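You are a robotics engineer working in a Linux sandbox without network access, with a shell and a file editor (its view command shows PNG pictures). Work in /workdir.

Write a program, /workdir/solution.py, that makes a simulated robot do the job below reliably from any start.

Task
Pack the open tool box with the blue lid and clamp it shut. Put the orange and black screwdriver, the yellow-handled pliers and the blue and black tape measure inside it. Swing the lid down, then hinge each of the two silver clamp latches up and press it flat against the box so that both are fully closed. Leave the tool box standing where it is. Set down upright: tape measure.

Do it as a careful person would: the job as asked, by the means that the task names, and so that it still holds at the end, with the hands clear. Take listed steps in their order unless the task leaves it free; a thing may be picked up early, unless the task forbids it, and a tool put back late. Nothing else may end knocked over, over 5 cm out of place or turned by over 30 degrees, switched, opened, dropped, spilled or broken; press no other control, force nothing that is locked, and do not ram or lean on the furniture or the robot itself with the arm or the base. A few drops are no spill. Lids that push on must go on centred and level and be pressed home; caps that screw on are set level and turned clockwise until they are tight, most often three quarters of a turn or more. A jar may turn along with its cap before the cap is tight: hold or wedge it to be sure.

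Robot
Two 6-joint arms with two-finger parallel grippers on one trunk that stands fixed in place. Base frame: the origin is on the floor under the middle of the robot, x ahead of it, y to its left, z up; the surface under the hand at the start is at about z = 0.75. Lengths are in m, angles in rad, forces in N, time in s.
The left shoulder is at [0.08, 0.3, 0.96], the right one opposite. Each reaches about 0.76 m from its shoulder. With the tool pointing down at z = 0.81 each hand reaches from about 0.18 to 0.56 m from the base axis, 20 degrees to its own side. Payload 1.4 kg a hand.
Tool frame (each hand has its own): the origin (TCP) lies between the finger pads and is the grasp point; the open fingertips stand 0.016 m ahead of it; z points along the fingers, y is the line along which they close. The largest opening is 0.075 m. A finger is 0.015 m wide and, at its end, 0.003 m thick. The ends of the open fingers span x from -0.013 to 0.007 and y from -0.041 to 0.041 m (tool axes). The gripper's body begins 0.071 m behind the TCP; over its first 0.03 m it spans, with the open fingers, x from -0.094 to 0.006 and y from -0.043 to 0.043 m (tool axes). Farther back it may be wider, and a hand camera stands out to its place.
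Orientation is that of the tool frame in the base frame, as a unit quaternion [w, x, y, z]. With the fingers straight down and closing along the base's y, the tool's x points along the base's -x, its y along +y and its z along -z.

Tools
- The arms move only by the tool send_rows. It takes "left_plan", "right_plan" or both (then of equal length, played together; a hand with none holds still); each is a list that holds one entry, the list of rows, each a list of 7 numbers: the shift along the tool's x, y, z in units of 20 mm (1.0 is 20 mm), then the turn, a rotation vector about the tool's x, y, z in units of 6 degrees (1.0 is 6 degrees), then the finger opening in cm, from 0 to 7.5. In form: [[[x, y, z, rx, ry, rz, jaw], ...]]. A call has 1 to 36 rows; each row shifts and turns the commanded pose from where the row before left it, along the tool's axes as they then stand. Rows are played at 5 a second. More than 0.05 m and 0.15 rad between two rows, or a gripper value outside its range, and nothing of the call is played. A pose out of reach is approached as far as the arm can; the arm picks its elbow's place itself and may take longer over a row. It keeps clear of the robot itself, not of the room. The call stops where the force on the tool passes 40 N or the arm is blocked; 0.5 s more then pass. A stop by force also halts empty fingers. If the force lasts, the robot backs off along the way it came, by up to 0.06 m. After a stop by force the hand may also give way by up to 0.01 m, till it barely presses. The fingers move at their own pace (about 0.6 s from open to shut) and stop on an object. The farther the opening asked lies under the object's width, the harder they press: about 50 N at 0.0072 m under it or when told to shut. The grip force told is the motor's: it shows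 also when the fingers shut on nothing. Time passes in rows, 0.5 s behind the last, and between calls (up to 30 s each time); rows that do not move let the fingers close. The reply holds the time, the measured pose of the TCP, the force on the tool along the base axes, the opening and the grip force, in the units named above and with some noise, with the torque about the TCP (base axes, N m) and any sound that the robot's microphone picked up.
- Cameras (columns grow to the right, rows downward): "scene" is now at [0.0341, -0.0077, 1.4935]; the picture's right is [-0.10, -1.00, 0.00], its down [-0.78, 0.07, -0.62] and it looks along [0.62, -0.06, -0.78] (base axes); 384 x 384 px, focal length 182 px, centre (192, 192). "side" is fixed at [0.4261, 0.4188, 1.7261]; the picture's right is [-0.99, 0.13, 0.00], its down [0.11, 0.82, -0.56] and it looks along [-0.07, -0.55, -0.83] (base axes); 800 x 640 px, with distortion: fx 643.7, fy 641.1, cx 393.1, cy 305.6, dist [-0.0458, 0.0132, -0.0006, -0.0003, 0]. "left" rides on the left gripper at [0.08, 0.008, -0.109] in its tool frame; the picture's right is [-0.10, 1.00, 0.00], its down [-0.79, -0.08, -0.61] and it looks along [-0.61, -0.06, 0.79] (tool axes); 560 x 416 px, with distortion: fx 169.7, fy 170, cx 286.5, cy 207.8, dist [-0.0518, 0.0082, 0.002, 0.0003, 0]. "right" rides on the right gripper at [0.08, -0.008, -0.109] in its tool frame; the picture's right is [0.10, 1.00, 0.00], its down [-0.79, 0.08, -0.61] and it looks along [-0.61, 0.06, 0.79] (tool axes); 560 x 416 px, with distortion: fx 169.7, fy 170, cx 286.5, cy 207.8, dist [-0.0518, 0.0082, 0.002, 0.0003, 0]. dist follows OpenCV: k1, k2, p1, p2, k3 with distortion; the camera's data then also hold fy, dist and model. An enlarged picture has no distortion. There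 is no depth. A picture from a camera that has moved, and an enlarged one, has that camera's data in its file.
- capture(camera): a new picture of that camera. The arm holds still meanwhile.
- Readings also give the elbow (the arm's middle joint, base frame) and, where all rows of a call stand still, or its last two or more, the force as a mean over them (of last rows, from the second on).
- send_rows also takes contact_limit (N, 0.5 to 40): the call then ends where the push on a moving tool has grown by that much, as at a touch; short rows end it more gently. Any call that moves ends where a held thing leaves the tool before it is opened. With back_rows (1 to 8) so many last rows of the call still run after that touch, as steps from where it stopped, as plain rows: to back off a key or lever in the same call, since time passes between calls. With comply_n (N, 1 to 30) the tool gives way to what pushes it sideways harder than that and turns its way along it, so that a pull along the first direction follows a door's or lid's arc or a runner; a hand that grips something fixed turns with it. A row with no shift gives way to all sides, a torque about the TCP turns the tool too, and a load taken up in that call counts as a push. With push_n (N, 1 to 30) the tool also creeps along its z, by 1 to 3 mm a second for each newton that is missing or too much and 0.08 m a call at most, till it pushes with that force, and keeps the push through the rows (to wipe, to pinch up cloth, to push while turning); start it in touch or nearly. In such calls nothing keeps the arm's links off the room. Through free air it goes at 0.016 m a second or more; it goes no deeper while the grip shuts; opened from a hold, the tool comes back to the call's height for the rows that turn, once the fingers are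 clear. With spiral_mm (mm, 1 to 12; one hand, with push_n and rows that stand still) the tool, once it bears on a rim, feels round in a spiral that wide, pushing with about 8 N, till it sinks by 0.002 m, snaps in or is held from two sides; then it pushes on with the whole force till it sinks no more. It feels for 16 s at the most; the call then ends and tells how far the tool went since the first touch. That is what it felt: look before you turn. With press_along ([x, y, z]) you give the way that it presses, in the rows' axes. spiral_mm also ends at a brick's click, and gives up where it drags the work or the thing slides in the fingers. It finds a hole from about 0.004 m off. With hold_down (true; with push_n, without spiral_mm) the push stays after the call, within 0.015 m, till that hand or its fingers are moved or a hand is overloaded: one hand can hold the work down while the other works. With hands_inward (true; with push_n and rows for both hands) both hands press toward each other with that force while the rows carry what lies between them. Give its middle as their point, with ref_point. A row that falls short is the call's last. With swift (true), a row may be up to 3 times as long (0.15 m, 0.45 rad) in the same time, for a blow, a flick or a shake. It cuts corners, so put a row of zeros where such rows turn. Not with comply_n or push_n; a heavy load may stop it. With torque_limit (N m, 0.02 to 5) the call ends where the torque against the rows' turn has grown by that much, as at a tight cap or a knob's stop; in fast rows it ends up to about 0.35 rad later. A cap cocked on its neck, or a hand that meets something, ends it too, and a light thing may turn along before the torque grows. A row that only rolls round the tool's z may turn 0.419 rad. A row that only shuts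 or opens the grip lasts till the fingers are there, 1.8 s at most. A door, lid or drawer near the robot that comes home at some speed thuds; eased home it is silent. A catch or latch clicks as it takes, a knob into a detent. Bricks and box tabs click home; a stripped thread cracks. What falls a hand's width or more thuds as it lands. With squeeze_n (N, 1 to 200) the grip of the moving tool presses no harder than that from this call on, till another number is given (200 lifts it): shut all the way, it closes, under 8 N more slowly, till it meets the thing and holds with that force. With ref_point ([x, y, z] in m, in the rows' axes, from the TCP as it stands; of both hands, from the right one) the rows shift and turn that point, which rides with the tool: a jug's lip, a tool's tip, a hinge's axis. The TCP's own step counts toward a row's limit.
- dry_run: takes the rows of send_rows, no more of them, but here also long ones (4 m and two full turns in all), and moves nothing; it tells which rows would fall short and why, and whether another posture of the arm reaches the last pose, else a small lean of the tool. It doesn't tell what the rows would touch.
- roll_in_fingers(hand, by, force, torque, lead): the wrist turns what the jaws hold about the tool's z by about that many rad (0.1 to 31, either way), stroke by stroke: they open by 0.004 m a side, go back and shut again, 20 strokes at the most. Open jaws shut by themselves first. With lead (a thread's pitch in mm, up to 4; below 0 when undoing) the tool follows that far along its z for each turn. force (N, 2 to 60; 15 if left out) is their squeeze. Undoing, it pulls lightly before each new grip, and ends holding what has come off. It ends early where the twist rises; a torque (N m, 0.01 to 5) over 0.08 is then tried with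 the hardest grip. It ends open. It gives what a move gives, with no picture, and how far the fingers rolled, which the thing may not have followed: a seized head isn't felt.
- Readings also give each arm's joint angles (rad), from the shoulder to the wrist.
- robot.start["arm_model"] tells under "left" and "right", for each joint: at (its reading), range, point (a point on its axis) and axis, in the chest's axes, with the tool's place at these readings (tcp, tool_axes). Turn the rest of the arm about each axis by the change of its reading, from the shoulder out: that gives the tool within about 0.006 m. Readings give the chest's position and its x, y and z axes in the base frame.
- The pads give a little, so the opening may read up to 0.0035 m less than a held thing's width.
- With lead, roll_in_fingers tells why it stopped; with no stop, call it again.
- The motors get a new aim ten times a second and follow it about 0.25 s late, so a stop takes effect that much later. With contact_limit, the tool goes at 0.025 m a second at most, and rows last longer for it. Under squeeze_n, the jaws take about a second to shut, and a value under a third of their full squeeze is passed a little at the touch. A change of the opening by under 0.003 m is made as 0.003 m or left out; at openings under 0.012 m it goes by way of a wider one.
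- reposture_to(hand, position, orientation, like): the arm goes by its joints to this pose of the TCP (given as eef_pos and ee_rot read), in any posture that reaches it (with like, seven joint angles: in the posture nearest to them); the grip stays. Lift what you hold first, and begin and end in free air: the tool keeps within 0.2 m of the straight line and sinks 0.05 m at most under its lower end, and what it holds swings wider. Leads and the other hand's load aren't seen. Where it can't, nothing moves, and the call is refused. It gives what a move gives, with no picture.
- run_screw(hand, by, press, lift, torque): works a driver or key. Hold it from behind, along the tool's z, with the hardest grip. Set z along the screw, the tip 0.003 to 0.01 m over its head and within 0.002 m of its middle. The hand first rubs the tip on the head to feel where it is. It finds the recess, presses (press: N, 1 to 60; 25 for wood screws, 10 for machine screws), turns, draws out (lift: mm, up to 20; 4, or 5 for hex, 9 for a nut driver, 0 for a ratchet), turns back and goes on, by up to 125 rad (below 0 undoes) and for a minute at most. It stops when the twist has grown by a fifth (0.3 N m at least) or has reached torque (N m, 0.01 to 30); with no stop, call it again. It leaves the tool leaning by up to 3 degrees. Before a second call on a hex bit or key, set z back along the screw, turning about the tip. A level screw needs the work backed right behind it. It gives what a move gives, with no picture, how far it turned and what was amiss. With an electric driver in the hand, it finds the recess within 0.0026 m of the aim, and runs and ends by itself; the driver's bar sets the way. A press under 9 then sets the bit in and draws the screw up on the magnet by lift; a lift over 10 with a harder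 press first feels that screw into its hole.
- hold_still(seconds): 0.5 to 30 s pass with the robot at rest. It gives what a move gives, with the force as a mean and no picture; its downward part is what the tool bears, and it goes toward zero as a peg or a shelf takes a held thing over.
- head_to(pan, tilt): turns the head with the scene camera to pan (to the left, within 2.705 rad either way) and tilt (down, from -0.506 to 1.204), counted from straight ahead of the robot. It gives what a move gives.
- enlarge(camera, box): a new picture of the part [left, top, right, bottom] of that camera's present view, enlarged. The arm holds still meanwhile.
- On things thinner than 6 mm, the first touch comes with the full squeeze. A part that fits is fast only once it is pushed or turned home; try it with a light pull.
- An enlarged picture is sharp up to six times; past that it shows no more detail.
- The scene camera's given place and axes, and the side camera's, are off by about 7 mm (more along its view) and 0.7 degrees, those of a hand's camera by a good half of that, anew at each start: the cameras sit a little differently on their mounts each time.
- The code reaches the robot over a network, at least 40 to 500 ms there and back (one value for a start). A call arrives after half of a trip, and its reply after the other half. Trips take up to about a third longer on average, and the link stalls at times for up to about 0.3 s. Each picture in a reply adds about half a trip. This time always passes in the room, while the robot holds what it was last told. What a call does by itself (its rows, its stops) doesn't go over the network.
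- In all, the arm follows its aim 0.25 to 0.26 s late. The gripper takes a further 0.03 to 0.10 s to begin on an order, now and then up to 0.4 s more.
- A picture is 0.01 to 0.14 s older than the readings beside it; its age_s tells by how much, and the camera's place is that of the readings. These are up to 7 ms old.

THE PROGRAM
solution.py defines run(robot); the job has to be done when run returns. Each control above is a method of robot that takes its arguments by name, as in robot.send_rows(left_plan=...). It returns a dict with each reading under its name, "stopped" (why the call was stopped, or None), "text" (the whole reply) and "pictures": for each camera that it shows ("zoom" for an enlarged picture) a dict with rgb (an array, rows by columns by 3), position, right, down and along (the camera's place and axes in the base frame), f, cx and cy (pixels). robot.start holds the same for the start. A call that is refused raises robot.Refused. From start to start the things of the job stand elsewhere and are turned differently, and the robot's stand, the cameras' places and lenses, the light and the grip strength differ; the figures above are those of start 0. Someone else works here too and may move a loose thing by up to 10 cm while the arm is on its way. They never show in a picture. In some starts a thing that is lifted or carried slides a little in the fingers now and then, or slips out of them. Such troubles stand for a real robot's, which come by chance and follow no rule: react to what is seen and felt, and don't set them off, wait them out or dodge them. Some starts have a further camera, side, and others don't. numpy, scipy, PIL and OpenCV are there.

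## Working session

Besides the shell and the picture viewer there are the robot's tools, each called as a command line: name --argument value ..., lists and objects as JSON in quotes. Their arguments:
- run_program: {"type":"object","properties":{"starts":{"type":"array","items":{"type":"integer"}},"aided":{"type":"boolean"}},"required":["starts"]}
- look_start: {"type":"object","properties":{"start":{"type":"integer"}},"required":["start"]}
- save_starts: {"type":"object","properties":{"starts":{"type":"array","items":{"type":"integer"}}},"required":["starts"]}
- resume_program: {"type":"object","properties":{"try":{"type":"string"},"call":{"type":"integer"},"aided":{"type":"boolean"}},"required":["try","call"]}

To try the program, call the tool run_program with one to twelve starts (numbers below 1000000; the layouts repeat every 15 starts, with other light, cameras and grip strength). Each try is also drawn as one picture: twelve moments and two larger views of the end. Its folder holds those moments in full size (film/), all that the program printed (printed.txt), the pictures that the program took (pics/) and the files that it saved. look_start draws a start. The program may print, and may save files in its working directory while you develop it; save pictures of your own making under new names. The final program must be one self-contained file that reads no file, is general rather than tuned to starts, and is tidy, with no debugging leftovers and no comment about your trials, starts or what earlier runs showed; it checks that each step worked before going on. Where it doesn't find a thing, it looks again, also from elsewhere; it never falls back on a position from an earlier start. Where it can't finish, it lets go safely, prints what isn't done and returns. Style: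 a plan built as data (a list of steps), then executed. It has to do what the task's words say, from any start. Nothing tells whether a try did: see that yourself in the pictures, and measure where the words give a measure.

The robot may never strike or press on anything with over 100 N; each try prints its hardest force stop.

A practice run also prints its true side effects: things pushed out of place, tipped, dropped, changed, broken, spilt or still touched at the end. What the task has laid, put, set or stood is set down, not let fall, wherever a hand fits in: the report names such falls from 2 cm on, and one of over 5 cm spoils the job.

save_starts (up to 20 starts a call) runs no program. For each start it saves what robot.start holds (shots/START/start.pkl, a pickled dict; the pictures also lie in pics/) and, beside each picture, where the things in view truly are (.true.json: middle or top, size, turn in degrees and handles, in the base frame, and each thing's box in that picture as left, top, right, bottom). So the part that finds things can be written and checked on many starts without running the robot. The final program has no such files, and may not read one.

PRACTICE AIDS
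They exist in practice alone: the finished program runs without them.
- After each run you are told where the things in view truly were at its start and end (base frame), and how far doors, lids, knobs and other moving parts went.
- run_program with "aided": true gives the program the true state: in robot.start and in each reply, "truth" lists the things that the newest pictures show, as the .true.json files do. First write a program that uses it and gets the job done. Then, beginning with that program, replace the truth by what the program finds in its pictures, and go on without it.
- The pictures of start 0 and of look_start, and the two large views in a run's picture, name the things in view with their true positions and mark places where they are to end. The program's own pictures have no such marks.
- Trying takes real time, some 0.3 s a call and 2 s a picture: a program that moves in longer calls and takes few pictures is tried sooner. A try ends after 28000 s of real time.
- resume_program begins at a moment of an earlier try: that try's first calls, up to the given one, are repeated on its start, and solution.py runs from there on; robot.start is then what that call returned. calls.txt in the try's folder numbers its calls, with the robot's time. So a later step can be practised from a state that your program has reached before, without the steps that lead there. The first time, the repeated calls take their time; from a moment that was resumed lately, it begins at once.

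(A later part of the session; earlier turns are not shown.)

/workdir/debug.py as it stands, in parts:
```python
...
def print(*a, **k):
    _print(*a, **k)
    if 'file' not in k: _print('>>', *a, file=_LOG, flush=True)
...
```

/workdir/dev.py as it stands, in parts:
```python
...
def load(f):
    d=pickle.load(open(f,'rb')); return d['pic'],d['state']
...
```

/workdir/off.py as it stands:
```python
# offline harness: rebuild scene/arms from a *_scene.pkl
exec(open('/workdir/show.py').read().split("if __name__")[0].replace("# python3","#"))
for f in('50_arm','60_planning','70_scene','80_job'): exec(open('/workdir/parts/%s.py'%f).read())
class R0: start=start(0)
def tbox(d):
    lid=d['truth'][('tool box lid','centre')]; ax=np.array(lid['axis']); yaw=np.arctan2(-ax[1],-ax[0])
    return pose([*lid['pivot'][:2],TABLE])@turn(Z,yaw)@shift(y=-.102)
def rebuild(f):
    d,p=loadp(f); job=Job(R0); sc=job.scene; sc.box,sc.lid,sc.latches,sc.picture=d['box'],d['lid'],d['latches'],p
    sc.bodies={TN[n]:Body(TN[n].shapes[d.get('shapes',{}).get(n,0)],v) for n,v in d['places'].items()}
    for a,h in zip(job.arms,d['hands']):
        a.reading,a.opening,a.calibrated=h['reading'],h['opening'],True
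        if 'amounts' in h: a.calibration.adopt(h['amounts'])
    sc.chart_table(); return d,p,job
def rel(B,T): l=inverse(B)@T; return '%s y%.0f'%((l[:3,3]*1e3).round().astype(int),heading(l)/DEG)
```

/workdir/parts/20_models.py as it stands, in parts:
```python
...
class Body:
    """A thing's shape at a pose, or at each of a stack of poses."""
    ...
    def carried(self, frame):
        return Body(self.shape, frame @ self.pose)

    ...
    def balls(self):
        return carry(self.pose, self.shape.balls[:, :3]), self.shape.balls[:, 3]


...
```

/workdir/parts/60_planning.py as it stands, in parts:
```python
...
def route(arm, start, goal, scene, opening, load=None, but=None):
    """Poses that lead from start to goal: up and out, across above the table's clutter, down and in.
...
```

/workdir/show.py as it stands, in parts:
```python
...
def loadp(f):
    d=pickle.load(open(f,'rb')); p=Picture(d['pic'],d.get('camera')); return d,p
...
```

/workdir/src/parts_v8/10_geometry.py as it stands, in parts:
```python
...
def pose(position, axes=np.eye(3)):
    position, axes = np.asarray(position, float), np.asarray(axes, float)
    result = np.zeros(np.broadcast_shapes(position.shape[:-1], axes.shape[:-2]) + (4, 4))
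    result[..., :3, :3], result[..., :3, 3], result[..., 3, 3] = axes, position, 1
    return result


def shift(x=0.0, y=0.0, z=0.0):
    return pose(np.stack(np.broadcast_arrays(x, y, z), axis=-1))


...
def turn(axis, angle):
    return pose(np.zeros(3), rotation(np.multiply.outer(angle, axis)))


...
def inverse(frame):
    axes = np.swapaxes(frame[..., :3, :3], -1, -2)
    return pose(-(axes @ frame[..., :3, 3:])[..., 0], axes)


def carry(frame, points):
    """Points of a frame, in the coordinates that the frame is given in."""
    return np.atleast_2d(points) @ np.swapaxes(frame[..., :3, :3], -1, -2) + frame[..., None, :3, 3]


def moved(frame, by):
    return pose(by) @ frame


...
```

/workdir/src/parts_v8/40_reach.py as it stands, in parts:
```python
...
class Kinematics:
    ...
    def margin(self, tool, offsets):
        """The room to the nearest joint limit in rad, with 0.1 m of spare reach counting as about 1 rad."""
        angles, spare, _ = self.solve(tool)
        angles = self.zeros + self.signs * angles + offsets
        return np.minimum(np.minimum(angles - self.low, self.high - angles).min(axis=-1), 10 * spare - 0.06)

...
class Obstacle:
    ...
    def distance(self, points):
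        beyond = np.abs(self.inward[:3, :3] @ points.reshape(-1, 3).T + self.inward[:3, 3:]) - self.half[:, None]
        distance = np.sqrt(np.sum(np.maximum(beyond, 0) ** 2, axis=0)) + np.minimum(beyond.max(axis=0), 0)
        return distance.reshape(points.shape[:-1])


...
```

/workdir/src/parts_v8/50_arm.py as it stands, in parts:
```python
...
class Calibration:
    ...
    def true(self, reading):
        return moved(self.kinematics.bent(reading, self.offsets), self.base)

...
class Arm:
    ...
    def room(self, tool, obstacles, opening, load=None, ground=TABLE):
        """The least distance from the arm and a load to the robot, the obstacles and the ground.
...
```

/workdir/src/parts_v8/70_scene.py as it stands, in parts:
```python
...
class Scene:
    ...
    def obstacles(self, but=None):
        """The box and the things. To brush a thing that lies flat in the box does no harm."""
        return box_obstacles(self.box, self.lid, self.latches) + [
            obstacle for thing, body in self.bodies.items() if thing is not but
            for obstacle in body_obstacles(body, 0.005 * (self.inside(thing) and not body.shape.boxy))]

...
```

resume_program --try "039_start3" --call 132 --aided true

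```text
start 3: the program ran to its end; ended at 333 s after 2 calls; force stops 0; side effects: tool box was pushed out of place; pliers was dropped, not set down; pliers was let fall 15 cm into its place; picture: runs/040_start3/film.png
truly, at the start (base frame, m): cross screwdriver middle [0.318, -0.035, 0.765], turned -135.0 degrees; tool box top [0.622, -0.057, 0.754], turned -45.0 degrees; pliers middle [0.595, 0.252, 0.758], turned -135.0 degrees; tape measure middle [0.459, 0.107, 0.783], turned -135.0 degrees; tool box lid middle [0.742, 0.063, 0.965], turned to 105.0 degrees (shut 0.0, open 105.0); left tool box latch middle [0.448, -0.073, 0.832], turned to 90.0 degrees (shut 0.0, open 90.0); right tool box latch middle [0.606, -0.231, 0.832], turned to 90.0 degrees (shut 0.0, open 90.0); test lamp switch middle [0.499, -0.444, 0.779], turned to 7.0 degrees (shut -7.0, open 7.0); violet test lamp middle [0.531, -0.44, 0.792], turned 97.0 degrees; tracker power switch middle [0.421, -0.562, 0.8], turned to -7.0 degrees (shut -7.0, open 7.0); violet test lamp cord middle [0.251, -0.509, 0.756]; log key middle [0.385, -0.598, 0.798], slid to -0.0 (shut 0.0, open 0.005); tool box middle [0.619, -0.06, 0.811], turned -45.0 degrees; blue marker box middle [0.633, -0.661, 0.784], turned -147.0 degrees
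truly, at the end (base frame, m): cross screwdriver middle [0.318, -0.035, 0.765], turned -135.0 degrees; tool box top [0.633, -0.133, 0.754], turned -36.0 degrees; pliers middle [0.471, 0.172, 0.758], turned 168.0 degrees; tape measure middle [0.459, 0.102, 0.783], turned -134.0 degrees; tool box lid middle [0.733, 0.003, 0.965], turned to 105.0 degrees (shut 0.0, open 105.0); left tool box latch middle [0.463, -0.175, 0.832], turned to 90.0 degrees (shut 0.0, open 90.0); right tool box latch middle [0.643, -0.308, 0.832], turned to 90.0 degrees (shut 0.0, open 90.0); test lamp switch middle [0.499, -0.444, 0.779], turned to 7.0 degrees (shut -7.0, open 7.0); tracker power switch middle [0.421, -0.562, 0.8], turned to -7.0 degrees (shut -7.0, open 7.0); violet test lamp cord middle [0.251, -0.509, 0.756]; log key middle [0.385, -0.598, 0.798], slid to -0.0 (shut 0.0, open 0.005); violet test lamp middle [0.531, -0.44, 0.792], turned 97.0 degrees; tool box middle [0.63, -0.136, 0.811], turned -36.0 degrees; calibration key middle [0.35, -0.633, 0.798], slid to -0.0 (shut 0.0, open 0.005); record key middle [0.315, -0.668, 0.798], slid to -0.0 (shut 0.0, open 0.005); violet test lamp plug middle [0.056, -0.636, 0.825], turned 135.0 degrees
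truly, parts that move: tool box lid turns from 0 (shut) to 105 (open) degrees: 105 at the start, 105 to 105 on the way, 105 at the end; left tool box latch turns from 0 (shut) to 90 (open) degrees: 90 at the start, 90 to 90 on the way, 90 at the end; right tool box latch turns from 0 (shut) to 90 (open) degrees: 90 at the start, 90 to 90 on the way, 90 at the end; test lamp switch turns from -7 (shut) to 7 (open) degrees: 7 at the start, 7 to 7 on the way, 7 at the end; tracker power switch turns from -7 (shut) to 7 (open) degrees: -7 at the start, -7 to -7 on the way, -7 at the end; log key slides from 0 (shut) to 5 (open) mm: -0 at the start, -0 to -0 on the way, -0 at the end; mailer box lid turns from 0 (shut) to 125 (open) degrees: -0 at the start, -0 to -0 on the way, -0 at the end; calibration key slides from 0 (shut) to 5 (open) mm: -0 at the start, -0 to -0 on the way, -0 at the end
[('pliers', [0.471, 0.172, 0.758]), ('tool box lid', [0.733, 0.003, 0.965])]
{'left_eef_pos': [0.5153, 0.0953, 0.9744], 'left_ee_rot': [0.324, 0.261, 0.888, -0.198], 'left_ft_force': [0.6, -0.4, 0.3], 'left_moment': [-0.01, 0.0, -0.02], 'left_opening': 0.0, 'left_grasp_force': 33.9, 'left_joint angles': [0.316, 0.419, 0.0, 1.482, 0.532, 1.215, -0.122], 'left_elbow': [0.1809, 0.2601, 1.201], "left joints allow a turn about the tool's z of": [1.92, -2.269]}
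```

```bash
cd /workdir && export OMP_NUM_THREADS=1 OPENBLAS_NUM_THREADS=1 && cat > t53.py <<'EOF'
from t import *
d,p,job=rebuild('runs/039_start3/031_scene.pkl'); sc=job.scene; th=THINGS[1]
h=loadp('runs/039_start3/034_sight.pkl')[0]
a=job.arms[0]; load=Body(th.shapes[h['load'][1]],h['load'][2]); del sc.bodies[th]
w,x,y,z=[0.324, 0.261, 0.888, -0.198]; S=a.calibration.true(pose([0.5153, 0.0953, 0.9744],Rotation.from_quat([x,y,z,w]).as_matrix()))
B=sc.box; print('cal',a.calibration.base,a.calibration.offsets/DEG)
for T in (h['tool'],S):
    print((inverse(B)@T).round(3)[:3]); c,r=a.kinematics.balls(T,.014)
    D=np.array([o.distance(c)-r for o in sc.obstacles()]); i,j=np.unravel_index(D.argmin(),D.shape); print('room',D.min(),'obst',i,'ball',j,len(r),carry(inverse(B),c[j]),'margin',a.margin(T), 'arm', carry(inverse(B),c[-5:]).round(3).tolist())
print('load at stop',(carry(inverse(B),load.carried(S).balls()[0])*1e3).round()[[0,4,7,8,12,15]].tolist(), a.room(S,sc.obstacles(),.014,load))
for k in range(3):
    rest=B@shift(-.046,-.291)@turn(Z,142*DEG); goal=moved(rest@inverse(load.pose),HOVER*Z)
    path=route(a,h['tool'],goal,sc,.014,load)
    rm=a.room(path,sc.obstacles(),.014,load)
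    print('room',(rm*1e3).round().astype(int)); print((carry(inverse(B),path[:,:3,3])*1e3).round().astype(int).T)
EOF
python3 t53.py; python3 -c "
from PIL import Image
import glob
fs=sorted(glob.glob('runs/040_start3/pics/*.png')); print(fs)
ims=[Image.open(f).convert('RGB') for f in fs if 'scene' in f or 'side' in f][-2:]
ims=[i.resize((int(i.width*700/i.height),700)) for i in ims]
o=Image.new('RGB',(sum(i.width for i in ims),700)); x=0
for i in ims: o.paste(i,(x,0)); x+=i.width
o.save('v.png')"
```

```text
['runs/040_start3/pics/161_scene.png', 'runs/040_start3/pics/162_left.png']Traceback (most recent call last):
  File "/workdir/t53.py", line 4, in <module>
    a=job.arms[0]; load=Body(th.shapes[h['load'][1]],h['load'][2]); del sc.bodies[th]
                                                                        ~~~~~~~~~^^^^
KeyError: Thing(name='pliers', shapes=[Shape(solids=[<dev.Solid object at 0x7fc1737e67b0>, <dev.Solid object at 0x7fc173e97520>, <dev.Solid object at 0x7fc173861b50>, <dev.Solid object at 0x7fc1738acf50>, <dev.Solid object at 0x7fc1738acff0>, <dev.Solid object at 0x7fc173e47f50>], mark=('yellow', (-0.038, 0, 0.008)), balls=array([[-0.08 , -0.019,  0.008,  0.009],
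       [-0.06 , -0.019,  0.008,  0.009],
       [-0.04 , -0.019,  0.008,  0.009],
       [-0.02 , -0.019,  0.008,  0.009],
       [ 0.   , -0.019,  0.008,  0.009],
       [ 0.03 ,  0.003,  0.008,  0.011],
       [ 0.053,  0.003,  0.008,  0.011],
       [ 0.075,  0.003,  0.008,  0.011],
       [-0.08 ,  0.019,  0.008,  0.009],
       [-0.06 ,  0.019,  0.008,  0.009],
       [-0.04 ,  0.019,  0.008,  0.009],
       [-0.02 ,  0.019,  0.008,  0.009],
       [ 0.   ,  0.019,  0.008,  0.009],
       [ 0.03 , -0.003,  0.008,  0.011],
       [ 0.053, -0.003,  0.008,  0.011],
       [ 0.075, -0.003,  0.008,  0.011]]), grips=[Grip(spot=array([[ 1.   ,  0.   ,  0.   , -0.015],
       [ 0.   ,  1.   ,  0.   ,  0.   ],
       [ 0.   ,  0.   ,  1.   ,  0.008],
       [ 0.   ,  0.   ,  0.   ,  1.   ]]), seat=array([[ 1.   ,  0.   ,  0.   , -0.015],
       [ 0.   ,  1.   ,  0.   ,  0.   ],
       [ 0.   ,  0.   ,  1.   ,  0.008],
       [ 0.   ,  0.   ,  0.   ,  1.   ]]), outcome=0, width=np.float64(0.052), opening=0.075, leeway=(0.06981317007977318, 0.13962634015954636, 0.002), rock=0.3490658503988659, drawback=0.0, crowding=0.0, slant=0.0, tilt=0.7853981633974483), Grip(spot=array([[ 0.9936, -0.1132,  0.    , -0.015 ],
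       [ 0.1132,  0.9936,  0.    , -0.018 ],
       [ 0.    ,  0.    ,  1.    ,  0.008 ],
       [ 0.    ,  0.    ,  0.    ,  1.    ]]), seat=array([[ 0.9455, -0.3256,  0.    , -0.0097],
       [ 0.3256,  0.9455,  0.    , -0.0303],
       [ 0.    ,  0.    ,  1.    ,  0.008 ],
       [ 0.    ,  0.    ,  0.    ,  1.    ]]), outcome=-1, width=0.014, opening=0.028, leeway=(0.3490658503988659, 0.17453292519943295, 0.006), rock=0.24434609527920614, drawback=0.4, crowding=0.0, slant=0.0, tilt=0.7853981633974483), Grip(spot=array([[ 0.9998, -0.0175,  0.    , -0.055 ],
       [ 0.0175,  0.9998,  0.    , -0.0213],
       [ 0.    ,  0.    ,  1.    ,  0.008 ],
       [ 0.    ,  0.    ,  0.    ,  1.    ]]), seat=array([[ 0.9724, -0.2334,  0.    , -0.048 ],
       [ 0.2334,  0.9724,  0.    , -0.0422],
       [ 0.    ,  0.    ,  1.    ,  0.008 ],
       [ 0.    ,  0.    ,  0.    ,  1.    ]]), outcome=-1, width=0.014, opening=0.028, leeway=(0.5235987755982988, 0.17453292519943295, 0.018), rock=0.24434609527920614, drawback=1.6, crowding=0.0, slant=0.0, tilt=0.7853981633974483), Grip(spot=array([[ 0.9936,  0.1132,  0.    , -0.015 ],
       [-0.1132,  0.9936,  0.    ,  0.018 ],
       [ 0.    ,  0.    ,  1.    ,  0.008 ],
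       [ 0.    ,  0.    ,  0.    ,  1.    ]]), seat=array([[ 0.9455,  0.3256,  0.    , -0.0097],
       [-0.3256,  0.9455,  0.    ,  0.0303],
       [ 0.    ,  0.    ,  1.    ,  0.008 ],
       [ 0.    ,  0.    ,  0.    ,  1.    ]]), outcome=-1, width=0.014, opening=0.028, leeway=(0.3490658503988659, 0.17453292519943295, 0.006), rock=0.24434609527920614, drawback=0.4, crowding=0.0, slant=0.0, tilt=0.7853981633974483), Grip(spot=array([[ 0.9998,  0.0175,  0.    , -0.055 ],
       [-0.0175,  0.9998,  0.    ,  0.0213],
       [ 0.    ,  0.    ,  1.    ,  0.008 ],
       [ 0.    ,  0.    ,  0.    ,  1.    ]]), seat=array([[ 0.9724,  0.2334,  0.    , -0.048 ],
       [-0.2334,  0.9724,  0.    ,  0.0422],
       [ 0.    ,  0.    ,  1.    ,  0.008 ],
       [ 0.    ,  0.    ,  0.    ,  1.    ]]), outcome=-1, width=0.014, opening=0.028, leeway=(0.5235987755982988, 0.17453292519943295, 0.018), rock=0.24434609527920614, drawback=1.6, crowding=0.0, slant=0.0, tilt=0.7853981633974483)], boxy=False, fallen=False), Shape(solids=[<dev.Solid object at 0x7fc17386ebd0>, <dev.Solid object at 0x7fc17386eb50>, <dev.Solid object at 0x7fc17386ec50>, <dev.Solid object at 0x7fc188ab4cd0>, <dev.Solid object at 0x7fc17386ed50>, <dev.Solid object at 0x7fc17386edd0>], mark=('yellow', (-0.038, 0, 0.008)), balls=array([[-0.0792, -0.0235,  0.008 ,  0.009 ],
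       [-0.0592, -0.0228,  0.008 ,  0.009 ],
       [-0.0393, -0.022 ,  0.008 ,  0.009 ],
       [-0.0193, -0.0213,  0.008 ,  0.009 ],
       [ 0.0007, -0.0206,  0.008 ,  0.009 ],
       [ 0.0299,  0.0025,  0.008 ,  0.011 ],
       [ 0.0529,  0.0033,  0.008 ,  0.011 ],
       [ 0.0749,  0.0041,  0.008 ,  0.011 ],
       [-0.0792,  0.0235,  0.008 ,  0.009 ],
       [-0.0592,  0.0228,  0.008 ,  0.009 ],
       [-0.0393,  0.022 ,  0.008 ,  0.009 ],
       [-0.0193,  0.0213,  0.008 ,  0.009 ],
       [ 0.0007,  0.0206,  0.008 ,  0.009 ],
       [ 0.0299, -0.0025,  0.008 ,  0.011 ],
       [ 0.0529, -0.0033,  0.008 ,  0.011 ],
       [ 0.0749, -0.0041,  0.008 ,  0.011 ]]), grips=[Grip(spot=array([[ 1.   ,  0.   ,  0.   , -0.011],
       [ 0.   ,  1.   ,  0.   ,  0.   ],
       [ 0.   ,  0.   ,  1.   ,  0.008],
       [ 0.   ,  0.   ,  0.   ,  1.   ]]), seat=array([[ 1.   ,  0.   ,  0.   , -0.012],
       [ 0.   ,  1.   ,  0.   ,  0.   ],
       [ 0.   ,  0.   ,  1.   ,  0.008],
       [ 0.   ,  0.   ,  0.   ,  1.   ]]), outcome=0, width=np.float64(0.051166666666666666), opening=0.075, leeway=(0.06981317007977318, 0.13962634015954636, 0.002), rock=0.3490658503988659, drawback=0.0, crowding=0.0, slant=0.0, tilt=0.7853981633974483), Grip(spot=array([[ 0.9888, -0.1492,  0.    , -0.0143],
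       [ 0.1492,  0.9888,  0.    , -0.0201],
       [ 0.    ,  0.    ,  1.    ,  0.008 ],
       [ 0.    ,  0.    ,  0.    ,  1.    ]]), seat=array([[ 0.9455, -0.3256,  0.    , -0.0097],
       [ 0.3256,  0.9455,  0.    , -0.0303],
       [ 0.    ,  0.    ,  1.    ,  0.008 ],
       [ 0.    ,  0.    ,  0.    ,  1.    ]]), outcome=-1, width=0.014, opening=0.028, leeway=(0.3490658503988659, 0.17453292519943295, 0.006), rock=0.24434609527920614, drawback=0.4, crowding=0.0, slant=0.0, tilt=0.7853981633974483), Grip(spot=array([[ 0.9986, -0.0538,  0.    , -0.0542],
       [ 0.0538,  0.9986,  0.    , -0.0249],
       [ 0.    ,  0.    ,  1.    ,  0.008 ],
       [ 0.    ,  0.    ,  0.    ,  1.    ]]), seat=array([[ 0.9724, -0.2334,  0.    , -0.048 ],
       [ 0.2334,  0.9724,  0.    , -0.0422],
       [ 0.    ,  0.    ,  1.    ,  0.008 ],
       [ 0.    ,  0.    ,  0.    ,  1.    ]]), outcome=-1, width=0.014, opening=0.028, leeway=(0.5235987755982988, 0.17453292519943295, 0.018), rock=0.24434609527920614, drawback=1.6, crowding=0.0, slant=0.0, tilt=0.7853981633974483), Grip(spot=array([[ 0.9888,  0.1492,  0.    , -0.0143],
       [-0.1492,  0.9888,  0.    ,  0.0201],
       [ 0.    ,  0.    ,  1.    ,  0.008 ],
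       [ 0.    ,  0.    ,  0.    ,  1.    ]]), seat=array([[ 0.9455,  0.3256,  0.    , -0.0097],
       [-0.3256,  0.9455,  0.    ,  0.0303],
       [ 0.    ,  0.    ,  1.    ,  0.008 ],
       [ 0.    ,  0.    ,  0.    ,  1.    ]]), outcome=-1, width=0.014, opening=0.028, leeway=(0.3490658503988659, 0.17453292519943295, 0.006), rock=0.24434609527920614, drawback=0.4, crowding=0.0, slant=0.0, tilt=0.7853981633974483), Grip(spot=array([[ 0.9986,  0.0538,  0.    , -0.0542],
       [-0.0538,  0.9986,  0.    ,  0.0249],
       [ 0.    ,  0.    ,  1.    ,  0.008 ],
       [ 0.    ,  0.    ,  0.    ,  1.    ]]), seat=array([[ 0.9724,  0.2334,  0.    , -0.048 ],
       [-0.2334,  0.9724,  0.    ,  0.0422],
       [ 0.    ,  0.    ,  1.    ,  0.008 ],
       [ 0.    ,  0.    ,  0.    ,  1.    ]]), outcome=-1, width=0.014, opening=0.028, leeway=(0.5235987755982988, 0.17453292519943295, 0.018), rock=0.24434609527920614, drawback=1.6, crowding=0.0, slant=0.0, tilt=0.7853981633974483)], boxy=False, fallen=False), Shape(solids=[<dev.Solid object at 0x7fc17386ee50>, <dev.Solid object at 0x7fc17386eed0>, <dev.Solid object at 0x7fc17386ef50>, <dev.Solid object at 0x7fc17386ecd0>, <dev.Solid object at 0x7fc17386f050>, <dev.Solid object at 0x7fc17386f0d0>], mark=('yellow', (-0.038, 0, 0.008)), balls=array([[-0.0783, -0.028 ,  0.008 ,  0.009 ],
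       [-0.0583, -0.0265,  0.008 ,  0.009 ],
       [-0.0384, -0.0251,  0.008 ,  0.009 ],
       [-0.0185, -0.0236,  0.008 ,  0.009 ],
       [ 0.0015, -0.0221,  0.008 ,  0.009 ],
       [ 0.0298,  0.002 ,  0.008 ,  0.011 ],
       [ 0.0528,  0.0036,  0.008 ,  0.011 ],
       [ 0.0747,  0.0052,  0.008 ,  0.011 ],
       [-0.0783,  0.028 ,  0.008 ,  0.009 ],
       [-0.0583,  0.0265,  0.008 ,  0.009 ],
       [-0.0384,  0.0251,  0.008 ,  0.009 ],
       [-0.0185,  0.0236,  0.008 ,  0.009 ],
       [ 0.0015,  0.0221,  0.008 ,  0.009 ],
       [ 0.0298, -0.002 ,  0.008 ,  0.011 ],
       [ 0.0528, -0.0036,  0.008 ,  0.011 ],
       [ 0.0747, -0.0052,  0.008 ,  0.011 ]]), grips=[Grip(spot=array([[ 1.   ,  0.   ,  0.   , -0.007],
       [ 0.   ,  1.   ,  0.   ,  0.   ],
       [ 0.   ,  0.   ,  1.   ,  0.008],
       [ 0.   ,  0.   ,  0.   ,  1.   ]]), seat=array([[ 1.   ,  0.   ,  0.   , -0.009],
       [ 0.   ,  1.   ,  0.   ,  0.   ],
       [ 0.   ,  0.   ,  1.   ,  0.008],
       [ 0.   ,  0.   ,  0.   ,  1.   ]]), outcome=0, width=np.float64(0.050333333333333334), opening=0.075, leeway=(0.06981317007977318, 0.13962634015954636, 0.002), rock=0.3490658503988659, drawback=0.0, crowding=0.0, slant=0.0, tilt=0.7853981633974483), Grip(spot=array([[ 0.9827, -0.1851,  0.    , -0.0135],
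       [ 0.1851,  0.9827,  0.    , -0.0222],
       [ 0.    ,  0.    ,  1.    ,  0.008 ],
       [ 0.    ,  0.    ,  0.    ,  1.    ]]), seat=array([[ 0.9455, -0.3256,  0.    , -0.0097],
       [ 0.3256,  0.9455,  0.    , -0.0303],
       [ 0.    ,  0.    ,  1.    ,  0.008 ],
       [ 0.    ,  0.    ,  0.    ,  1.    ]]), outcome=-1, width=0.014, opening=0.028, leeway=(0.3490658503988659, 0.17453292519943295, 0.006), rock=0.24434609527920614, drawback=0.4, crowding=0.0, slant=0.0, tilt=0.7853981633974483), Grip(spot=array([[ 0.9959, -0.0901,  0.    , -0.0532],
       [ 0.0901,  0.9959,  0.    , -0.0284],
       [ 0.    ,  0.    ,  1.    ,  0.008 ],
       [ 0.    ,  0.    ,  0.    ,  1.    ]]), seat=array([[ 0.9724, -0.2334,  0.    , -0.048 ],
       [ 0.2334,  0.9724,  0.    , -0.0422],
       [ 0.    ,  0.    ,  1.    ,  0.008 ],
       [ 0.    ,  0.    ,  0.    ,  1.    ]]), outcome=-1, width=0.014, opening=0.028, leeway=(0.5235987755982988, 0.17453292519943295, 0.018), rock=0.24434609527920614, drawback=1.6, crowding=0.0, slant=0.0, tilt=0.7853981633974483), Grip(spot=array([[ 0.9827,  0.1851,  0.    , -0.0135],
       [-0.1851,  0.9827,  0.    ,  0.0222],
       [ 0.    ,  0.    ,  1.    ,  0.008 ],
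       [ 0.    ,  0.    ,  0.    ,  1.    ]]), seat=array([[ 0.9455,  0.3256,  0.    , -0.0097],
       [-0.3256,  0.9455,  0.    ,  0.0303],
       [ 0.    ,  0.    ,  1.    ,  0.008 ],
       [ 0.    ,  0.    ,  0.    ,  1.    ]]), outcome=-1, width=0.014, opening=0.028, leeway=(0.3490658503988659, 0.17453292519943295, 0.006), rock=0.24434609527920614, drawback=0.4, crowding=0.0, slant=0.0, tilt=0.7853981633974483), Grip(spot=array([[ 0.9959,  0.0901,  0.    , -0.0532],
       [-0.0901,  0.9959,  0.    ,  0.0284],
       [ 0.    ,  0.    ,  1.    ,  0.008 ],
       [ 0.    ,  0.    ,  0.    ,  1.    ]]), seat=array([[ 0.9724,  0.2334,  0.    , -0.048 ],
       [-0.2334,  0.9724,  0.    ,  0.0422],
       [ 0.    ,  0.    ,  1.    ,  0.008 ],
       [ 0.    ,  0.    ,  0.    ,  1.    ]]), outcome=-1, width=0.014, opening=0.028, leeway=(0.5235987755982988, 0.17453292519943295, 0.018), rock=0.24434609527920614, drawback=1.6, crowding=0.0, slant=0.0, tilt=0.7853981633974483)], boxy=False, fallen=False), Shape(solids=[<dev.Solid object at 0x7fc17386f150>, <dev.Solid object at 0x7fc17386f1d0>, <dev.Solid object at 0x7fc17386f250>, <dev.Solid object at 0x7fc17386efd0>, <dev.Solid object at 0x7fc17386f350>, <dev.Solid object at 0x7fc17386f3d0>], mark=('yellow', (-0.038, 0, 0.008)), balls=array([[-0.0772, -0.0324,  0.008 ,  0.009 ],
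       [-0.0573, -0.0302,  0.008 ,  0.009 ],
       [-0.0374, -0.028 ,  0.008 ,  0.009 ],
       [-0.0176, -0.0259,  0.008 ,  0.009 ],
       [ 0.0023, -0.0237,  0.008 ,  0.009 ],
       [ 0.0298,  0.0015,  0.008 ,  0.011 ],
       [ 0.0526,  0.004 ,  0.008 ,  0.011 ],
       [ 0.0745,  0.0064,  0.008 ,  0.011 ],
       [-0.0772,  0.0324,  0.008 ,  0.009 ],
       [-0.0573,  0.0302,  0.008 ,  0.009 ],
       [-0.0374,  0.028 ,  0.008 ,  0.009 ],
       [-0.0176,  0.0259,  0.008 ,  0.009 ],
       [ 0.0023,  0.0237,  0.008 ,  0.009 ],
       [ 0.0298, -0.0015,  0.008 ,  0.011 ],
       [ 0.0526, -0.004 ,  0.008 ,  0.011 ],
       [ 0.0745, -0.0064,  0.008 ,  0.011 ]]), grips=[Grip(spot=array([[ 1.   ,  0.   ,  0.   , -0.003],
       [ 0.   ,  1.   ,  0.   ,  0.   ],
       [ 0.   ,  0.   ,  1.   ,  0.008],
       [ 0.   ,  0.   ,  0.   ,  1.   ]]), seat=array([[ 1.   ,  0.   ,  0.   , -0.006],
       [ 0.   ,  1.   ,  0.   ,  0.   ],
       [ 0.   ,  0.   ,  1.   ,  0.008],
       [ 0.   ,  0.   ,  0.   ,  1.   ]]), outcome=0, width=np.float64(0.0495), opening=0.075, leeway=(0.06981317007977318, 0.13962634015954636, 0.002), rock=0.3490658503988659, drawback=0.0, crowding=0.0, slant=0.0, tilt=0.7853981633974483), Grip(spot=array([[ 0.9753, -0.2207,  0.    , -0.0127],
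       [ 0.2207,  0.9753,  0.    , -0.0243],
       [ 0.    ,  0.    ,  1.    ,  0.008 ],
       [ 0.    ,  0.    ,  0.    ,  1.    ]]), seat=array([[ 0.9455, -0.3256,  0.    , -0.0097],
       [ 0.3256,  0.9455,  0.    , -0.0303],
       [ 0.    ,  0.    ,  1.    ,  0.008 ],
       [ 0.    ,  0.    ,  0.    ,  1.    ]]), outcome=-1, width=0.014, opening=0.028, leeway=(0.3490658503988659, 0.17453292519943295, 0.006), rock=0.24434609527920614, drawback=0.4, crowding=0.0, slant=0.0, tilt=0.7853981633974483), Grip(spot=array([[ 0.992 , -0.1262,  0.    , -0.0521],
       [ 0.1262,  0.992 ,  0.    , -0.032 ],
       [ 0.    ,  0.    ,  1.    ,  0.008 ],
       [ 0.    ,  0.    ,  0.    ,  1.    ]]), seat=array([[ 0.9724, -0.2334,  0.    , -0.048 ],
       [ 0.2334,  0.9724,  0.    , -0.0422],
       [ 0.    ,  0.    ,  1.    ,  0.008 ],
       [ 0.    ,  0.    ,  0.    ,  1.    ]]), outcome=-1, width=0.014, opening=0.028, leeway=(0.5235987755982988, 0.17453292519943295, 0.018), rock=0.24434609527920614, drawback=1.6, crowding=0.0, slant=0.0, tilt=0.7853981633974483), Grip(spot=array([[ 0.9753,  0.2207,  0.    , -0.0127],
       [-0.2207,  0.9753,  0.    ,  0.0243],
       [ 0.    ,  0.    ,  1.    ,  0.008 ],
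       [ 0.    ,  0.    ,  0.    ,  1.    ]]), seat=array([[ 0.9455,  0.3256,  0.    , -0.0097],
       [-0.3256,  0.9455,  0.    ,  0.0303],
       [ 0.    ,  0.    ,  1.    ,  0.008 ],
       [ 0.    ,  0.    ,  0.    ,  1.    ]]), outcome=-1, width=0.014, opening=0.028, leeway=(0.3490658503988659, 0.17453292519943295, 0.006), rock=0.24434609527920614, drawback=0.4, crowding=0.0, slant=0.0, tilt=0.7853981633974483), Grip(spot=array([[ 0.992 ,  0.1262,  0.    , -0.0521],
       [-0.1262,  0.992 ,  0.    ,  0.032 ],
       [ 0.    ,  0.    ,  1.    ,  0.008 ],
       [ 0.    ,  0.    ,  0.    ,  1.    ]]), seat=array([[ 0.9724,  0.2334,  0.    , -0.048 ],
       [-0.2334,  0.9724,  0.    ,  0.0422],
       [ 0.    ,  0.    ,  1.    ,  0.008 ],
       [ 0.    ,  0.    ,  0.    ,  1.    ]]), outcome=-1, width=0.014, opening=0.028, leeway=(0.5235987755982988, 0.17453292519943295, 0.018), rock=0.24434609527920614, drawback=1.6, crowding=0.0, slant=0.0, tilt=0.7853981633974483)], boxy=False, fallen=False), Shape(solids=[<dev.Solid object at 0x7fc17386f450>, <dev.Solid object at 0x7fc17386f4d0>, <dev.Solid object at 0x7fc17386f550>, <dev.Solid object at 0x7fc17386f2d0>, <dev.Solid object at 0x7fc17386f650>, <dev.Solid object at 0x7fc17386f6d0>], mark=('yellow', (-0.038, 0, 0.008)), balls=array([[-0.0759, -0.0368,  0.008 ,  0.009 ],
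       [-0.0561, -0.0339,  0.008 ,  0.009 ],
       [-0.0364, -0.031 ,  0.008 ,  0.009 ],
       [-0.0166, -0.0281,  0.008 ,  0.009 ],
       [ 0.0032, -0.0252,  0.008 ,  0.009 ],
       [ 0.0297,  0.0009,  0.008 ,  0.011 ],
       [ 0.0525,  0.0043,  0.008 ,  0.011 ],
       [ 0.0742,  0.0075,  0.008 ,  0.011 ],
       [-0.0759,  0.0368,  0.008 ,  0.009 ],
       [-0.0561,  0.0339,  0.008 ,  0.009 ],
       [-0.0364,  0.031 ,  0.008 ,  0.009 ],
       [-0.0166,  0.0281,  0.008 ,  0.009 ],
       [ 0.0032,  0.0252,  0.008 ,  0.009 ],
       [ 0.0297, -0.0009,  0.008 ,  0.011 ],
       [ 0.0525, -0.0043,  0.008 ,  0.011 ],
       [ 0.0742, -0.0075,  0.008 ,  0.011 ]]), grips=[Grip(spot=array([[1.   , 0.   , 0.   , 0.001],
       [0.   , 1.   , 0.   , 0.   ],
       [0.   , 0.   , 1.   , 0.008],
       [0.   , 0.   , 0.   , 1.   ]]), seat=array([[ 1.   ,  0.   ,  0.   , -0.003],
       [ 0.   ,  1.   ,  0.   ,  0.   ],
       [ 0.   ,  0.   ,  1.   ,  0.008],
       [ 0.   ,  0.   ,  0.   ,  1.   ]]), outcome=0, width=np.float64(0.048666666666666664), opening=0.075, leeway=(0.06981317007977318, 0.13962634015954636, 0.002), rock=0.3490658503988659, drawback=0.0, crowding=0.0, slant=0.0, tilt=0.7853981633974483), Grip(spot=array([[ 0.9667, -0.256 ,  0.    , -0.0118],
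       [ 0.256 ,  0.9667,  0.    , -0.0264],
       [ 0.    ,  0.    ,  1.    ,  0.008 ],
       [ 0.    ,  0.    ,  0.    ,  1.    ]]), seat=array([[ 0.9455, -0.3256,  0.    , -0.0097],
       [ 0.3256,  0.9455,  0.    , -0.0303],
       [ 0.    ,  0.    ,  1.    ,  0.008 ],
       [ 0.    ,  0.    ,  0.    ,  1.    ]]), outcome=-1, width=0.014, opening=0.028, leeway=(0.3490658503988659, 0.17453292519943295, 0.006), rock=0.24434609527920614, drawback=0.4, crowding=0.0, slant=0.0, tilt=0.7853981633974483), Grip(spot=array([[ 0.9868, -0.1622,  0.    , -0.0509],
       [ 0.1622,  0.9868,  0.    , -0.0354],
       [ 0.    ,  0.    ,  1.    ,  0.008 ],
       [ 0.    ,  0.    ,  0.    ,  1.    ]]), seat=array([[ 0.9724, -0.2334,  0.    , -0.048 ],
       [ 0.2334,  0.9724,  0.    , -0.0422],
       [ 0.    ,  0.    ,  1.    ,  0.008 ],
       [ 0.    ,  0.    ,  0.    ,  1.    ]]), outcome=-1, width=0.014, opening=0.028, leeway=(0.5235987755982988, 0.17453292519943295, 0.018), rock=0.24434609527920614, drawback=1.6, crowding=0.0, slant=0.0, tilt=0.7853981633974483), Grip(spot=array([[ 0.9667,  0.256 ,  0.    , -0.0118],
       [-0.256 ,  0.9667,  0.    ,  0.0264],
       [ 0.    ,  0.    ,  1.    ,  0.008 ],
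       [ 0.    ,  0.    ,  0.    ,  1.    ]]), seat=array([[ 0.9455,  0.3256,  0.    , -0.0097],
       [-0.3256,  0.9455,  0.    ,  0.0303],
       [ 0.    ,  0.    ,  1.    ,  0.008 ],
       [ 0.    ,  0.    ,  0.    ,  1.    ]]), outcome=-1, width=0.014, opening=0.028, leeway=(0.3490658503988659, 0.17453292519943295, 0.006), rock=0.24434609527920614, drawback=0.4, crowding=0.0, slant=0.0, tilt=0.7853981633974483), Grip(spot=array([[ 0.9868,  0.1622,  0.    , -0.0509],
       [-0.1622,  0.9868,  0.    ,  0.0354],
       [ 0.    ,  0.    ,  1.    ,  0.008 ],
       [ 0.    ,  0.    ,  0.    ,  1.    ]]), seat=array([[ 0.9724,  0.2334,  0.    , -0.048 ],
       [-0.2334,  0.9724,  0.    ,  0.0422],
       [ 0.    ,  0.    ,  1.    ,  0.008 ],
       [ 0.    ,  0.    ,  0.    ,  1.    ]]), outcome=-1, width=0.014, opening=0.028, leeway=(0.5235987755982988, 0.17453292519943295, 0.018), rock=0.24434609527920614, drawback=1.6, crowding=0.0, slant=0.0, tilt=0.7853981633974483)], boxy=False, fallen=False), Shape(solids=[<dev.Solid object at 0x7fc17386f750>, <dev.Solid object at 0x7fc17386f7d0>, <dev.Solid object at 0x7fc17386f850>, <dev.Solid object at 0x7fc17386f5d0>, <dev.Solid object at 0x7fc17386f950>, <dev.Solid object at 0x7fc17386f9d0>], mark=('yellow', (-0.038, 0, 0.008)), balls=array([[-0.0745, -0.0411,  0.008 ,  0.009 ],
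       [-0.0549, -0.0375,  0.008 ,  0.009 ],
       [-0.0352, -0.0339,  0.008 ,  0.009 ],
       [-0.0155, -0.0303,  0.008 ,  0.009 ],
       [ 0.0042, -0.0266,  0.008 ,  0.009 ],
       [ 0.0297,  0.0004,  0.008 ,  0.011 ],
       [ 0.0523,  0.0046,  0.008 ,  0.011 ],
       [ 0.0739,  0.0086,  0.008 ,  0.011 ],
       [-0.0745,  0.0411,  0.008 ,  0.009 ],
       [-0.0549,  0.0375,  0.008 ,  0.009 ],
       [-0.0352,  0.0339,  0.008 ,  0.009 ],
       [-0.0155,  0.0303,  0.008 ,  0.009 ],
       [ 0.0042,  0.0266,  0.008 ,  0.009 ],
       [ 0.0297, -0.0004,  0.008 ,  0.011 ],
       [ 0.0523, -0.0046,  0.008 ,  0.011 ],
       [ 0.0739, -0.0086,  0.008 ,  0.011 ]]), grips=[Grip(spot=array([[1.   , 0.   , 0.   , 0.005],
       [0.   , 1.   , 0.   , 0.   ],
       [0.   , 0.   , 1.   , 0.008],
       [0.   , 0.   , 0.   , 1.   ]]), seat=array([[ 1.   ,  0.   ,  0.   , -0.   ],
       [ 0.   ,  1.   ,  0.   ,  0.   ],
       [ 0.   ,  0.   ,  1.   ,  0.008],
       [ 0.   ,  0.   ,  0.   ,  1.   ]]), outcome=0, width=np.float64(0.04783333333333333), opening=0.075, leeway=(0.06981317007977318, 0.13962634015954636, 0.002), rock=0.3490658503988659, drawback=0.0, crowding=0.0, slant=0.0, tilt=0.7853981633974483), Grip(spot=array([[ 0.9567, -0.291 ,  0.    , -0.0108],
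       [ 0.291 ,  0.9567,  0.    , -0.0284],
       [ 0.    ,  0.    ,  1.    ,  0.008 ],
       [ 0.    ,  0.    ,  0.    ,  1.    ]]), seat=array([[ 0.9455, -0.3256,  0.    , -0.0097],
       [ 0.3256,  0.9455,  0.    , -0.0303],
       [ 0.    ,  0.    ,  1.    ,  0.008 ],
       [ 0.    ,  0.    ,  0.    ,  1.    ]]), outcome=-1, width=0.014, opening=0.028, leeway=(0.3490658503988659, 0.17453292519943295, 0.006), rock=0.24434609527920614, drawback=0.4, crowding=0.0, slant=0.0, tilt=0.7853981633974483), Grip(spot=array([[ 0.9802, -0.1979,  0.    , -0.0495],
       [ 0.1979,  0.9802,  0.    , -0.0388],
       [ 0.    ,  0.    ,  1.    ,  0.008 ],
       [ 0.    ,  0.    ,  0.    ,  1.    ]]), seat=array([[ 0.9724, -0.2334,  0.    , -0.048 ],
       [ 0.2334,  0.9724,  0.    , -0.0422],
       [ 0.    ,  0.    ,  1.    ,  0.008 ],
       [ 0.    ,  0.    ,  0.    ,  1.    ]]), outcome=-1, width=0.014, opening=0.028, leeway=(0.5235987755982988, 0.17453292519943295, 0.018), rock=0.24434609527920614, drawback=1.6, crowding=0.0, slant=0.0, tilt=0.7853981633974483), Grip(spot=array([[ 0.9567,  0.291 ,  0.    , -0.0108],
       [-0.291 ,  0.9567,  0.    ,  0.0284],
       [ 0.    ,  0.    ,  1.    ,  0.008 ],
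       [ 0.    ,  0.    ,  0.    ,  1.    ]]), seat=array([[ 0.9455,  0.3256,  0.    , -0.0097],
       [-0.3256,  0.9455,  0.    ,  0.0303],
       [ 0.    ,  0.    ,  1.    ,  0.008 ],
       [ 0.    ,  0.    ,  0.    ,  1.    ]]), outcome=-1, width=0.014, opening=0.028, leeway=(0.3490658503988659, 0.17453292519943295, 0.006), rock=0.24434609527920614, drawback=0.4, crowding=0.0, slant=0.0, tilt=0.7853981633974483), Grip(spot=array([[ 0.9802,  0.1979,  0.    , -0.0495],
       [-0.1979,  0.9802,  0.    ,  0.0388],
       [ 0.    ,  0.    ,  1.    ,  0.008 ],
       [ 0.    ,  0.    ,  0.    ,  1.    ]]), seat=array([[ 0.9724,  0.2334,  0.    , -0.048 ],
       [-0.2334,  0.9724,  0.    ,  0.0422],
       [ 0.    ,  0.    ,  1.    ,  0.008 ],
       [ 0.    ,  0.    ,  0.    ,  1.    ]]), outcome=-1, width=0.014, opening=0.028, leeway=(0.5235987755982988, 0.17453292519943295, 0.018), rock=0.24434609527920614, drawback=1.6, crowding=0.0, slant=0.0, tilt=0.7853981633974483)], boxy=False, fallen=False), Shape(solids=[<dev.Solid object at 0x7fc17386fa50>, <dev.Solid object at 0x7fc17386fad0>, <dev.Solid object at 0x7fc17386fb50>, <dev.Solid object at 0x7fc17386f8d0>, <dev.Solid object at 0x7fc17386fc50>, <dev.Solid object at 0x7fc17386fcd0>], mark=('yellow', (-0.038, 0, 0.008)), balls=array([[-0.0729, -0.0454,  0.008 ,  0.009 ],
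       [-0.0534, -0.0411,  0.008 ,  0.009 ],
       [-0.0339, -0.0367,  0.008 ,  0.009 ],
       [-0.0144, -0.0324,  0.008 ,  0.009 ],
       [ 0.0052, -0.0281,  0.008 ,  0.009 ],
       [ 0.0297, -0.0001,  0.008 ,  0.011 ],
       [ 0.0521,  0.0049,  0.008 ,  0.011 ],
       [ 0.0736,  0.0096,  0.008 ,  0.011 ],
       [-0.0729,  0.0454,  0.008 ,  0.009 ],
       [-0.0534,  0.0411,  0.008 ,  0.009 ],
       [-0.0339,  0.0367,  0.008 ,  0.009 ],
       [-0.0144,  0.0324,  0.008 ,  0.009 ],
       [ 0.0052,  0.0281,  0.008 ,  0.009 ],
       [ 0.0297,  0.0001,  0.008 ,  0.011 ],
       [ 0.0521, -0.0049,  0.008 ,  0.011 ],
       [ 0.0736, -0.0096,  0.008 ,  0.011 ]]), grips=[Grip(spot=array([[1.    , 0.    , 0.    , 0.0091],
       [0.    , 1.    , 0.    , 0.    ],
       [0.    , 0.    , 1.    , 0.008 ],
       [0.    , 0.    , 0.    , 1.    ]]), seat=array([[1.   , 0.   , 0.   , 0.003],
       [0.   , 1.   , 0.   , 0.   ],
       [0.   , 0.   , 1.   , 0.008],
       [0.   , 0.   , 0.   , 1.   ]]), outcome=0, width=np.float64(0.047), opening=0.075, leeway=(0.06981317007977318, 0.13962634015954636, 0.002), rock=0.3490658503988659, drawback=0.0, crowding=0.0, slant=0.0, tilt=0.7853981633974483), Grip(spot=array([[ 0.9455, -0.3256,  0.    , -0.0097],
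       [ 0.3256,  0.9455,  0.    , -0.0303],
       [ 0.    ,  0.    ,  1.    ,  0.008 ],
       [ 0.    ,  0.    ,  0.    ,  1.    ]]), seat=array([[ 0.9455, -0.3256,  0.    , -0.0097],
       [ 0.3256,  0.9455,  0.    , -0.0303],
       [ 0.    ,  0.    ,  1.    ,  0.008 ],
       [ 0.    ,  0.    ,  0.    ,  1.    ]]), outcome=-1, width=0.014, opening=0.028, leeway=(0.3490658503988659, 0.17453292519943295, 0.006), rock=0.24434609527920614, drawback=0.4, crowding=0.0, slant=0.0, tilt=0.7853981633974483), Grip(spot=array([[ 0.9724, -0.2334,  0.    , -0.048 ],
       [ 0.2334,  0.9724,  0.    , -0.0422],
       [ 0.    ,  0.    ,  1.    ,  0.008 ],
       [ 0.    ,  0.    ,  0.    ,  1.    ]]), seat=array([[ 0.9724, -0.2334,  0.    , -0.048 ],
       [ 0.2334,  0.9724,  0.    , -0.0422],
       [ 0.    ,  0.    ,  1.    ,  0.008 ],
       [ 0.    ,  0.    ,  0.    ,  1.    ]]), outcome=-1, width=0.014, opening=0.028, leeway=(0.5235987755982988, 0.17453292519943295, 0.018), rock=0.24434609527920614, drawback=1.6, crowding=0.0, slant=0.0, tilt=0.7853981633974483), Grip(spot=array([[ 0.9455,  0.3256,  0.    , -0.0097],
       [-0.3256,  0.9455,  0.    ,  0.0303],
       [ 0.    ,  0.    ,  1.    ,  0.008 ],
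       [ 0.    ,  0.    ,  0.    ,  1.    ]]), seat=array([[ 0.9455,  0.3256,  0.    , -0.0097],
       [-0.3256,  0.9455,  0.    ,  0.0303],
       [ 0.    ,  0.    ,  1.    ,  0.008 ],
       [ 0.    ,  0.    ,  0.    ,  1.    ]]), outcome=-1, width=0.014, opening=0.028, leeway=(0.3490658503988659, 0.17453292519943295, 0.006), rock=0.24434609527920614, drawback=0.4, crowding=0.0, slant=0.0, tilt=0.7853981633974483), Grip(spot=array([[ 0.9724,  0.2334,  0.    , -0.048 ],
       [-0.2334,  0.9724,  0.    ,  0.0422],
       [ 0.    ,  0.    ,  1.    ,  0.008 ],
       [ 0.    ,  0.    ,  0.    ,  1.    ]]), seat=array([[ 0.9724,  0.2334,  0.    , -0.048 ],
       [-0.2334,  0.9724,  0.    ,  0.0422],
       [ 0.    ,  0.    ,  1.    ,  0.008 ],
       [ 0.    ,  0.    ,  0.    ,  1.    ]]), outcome=-1, width=0.014, opening=0.028, leeway=(0.5235987755982988, 0.17453292519943295, 0.018), rock=0.24434609527920614, drawback=1.6, crowding=0.0, slant=0.0, tilt=0.7853981633974483)], boxy=False, fallen=False)], berth=((-0.06, 0.14), (-0.07, 0.015)))
```

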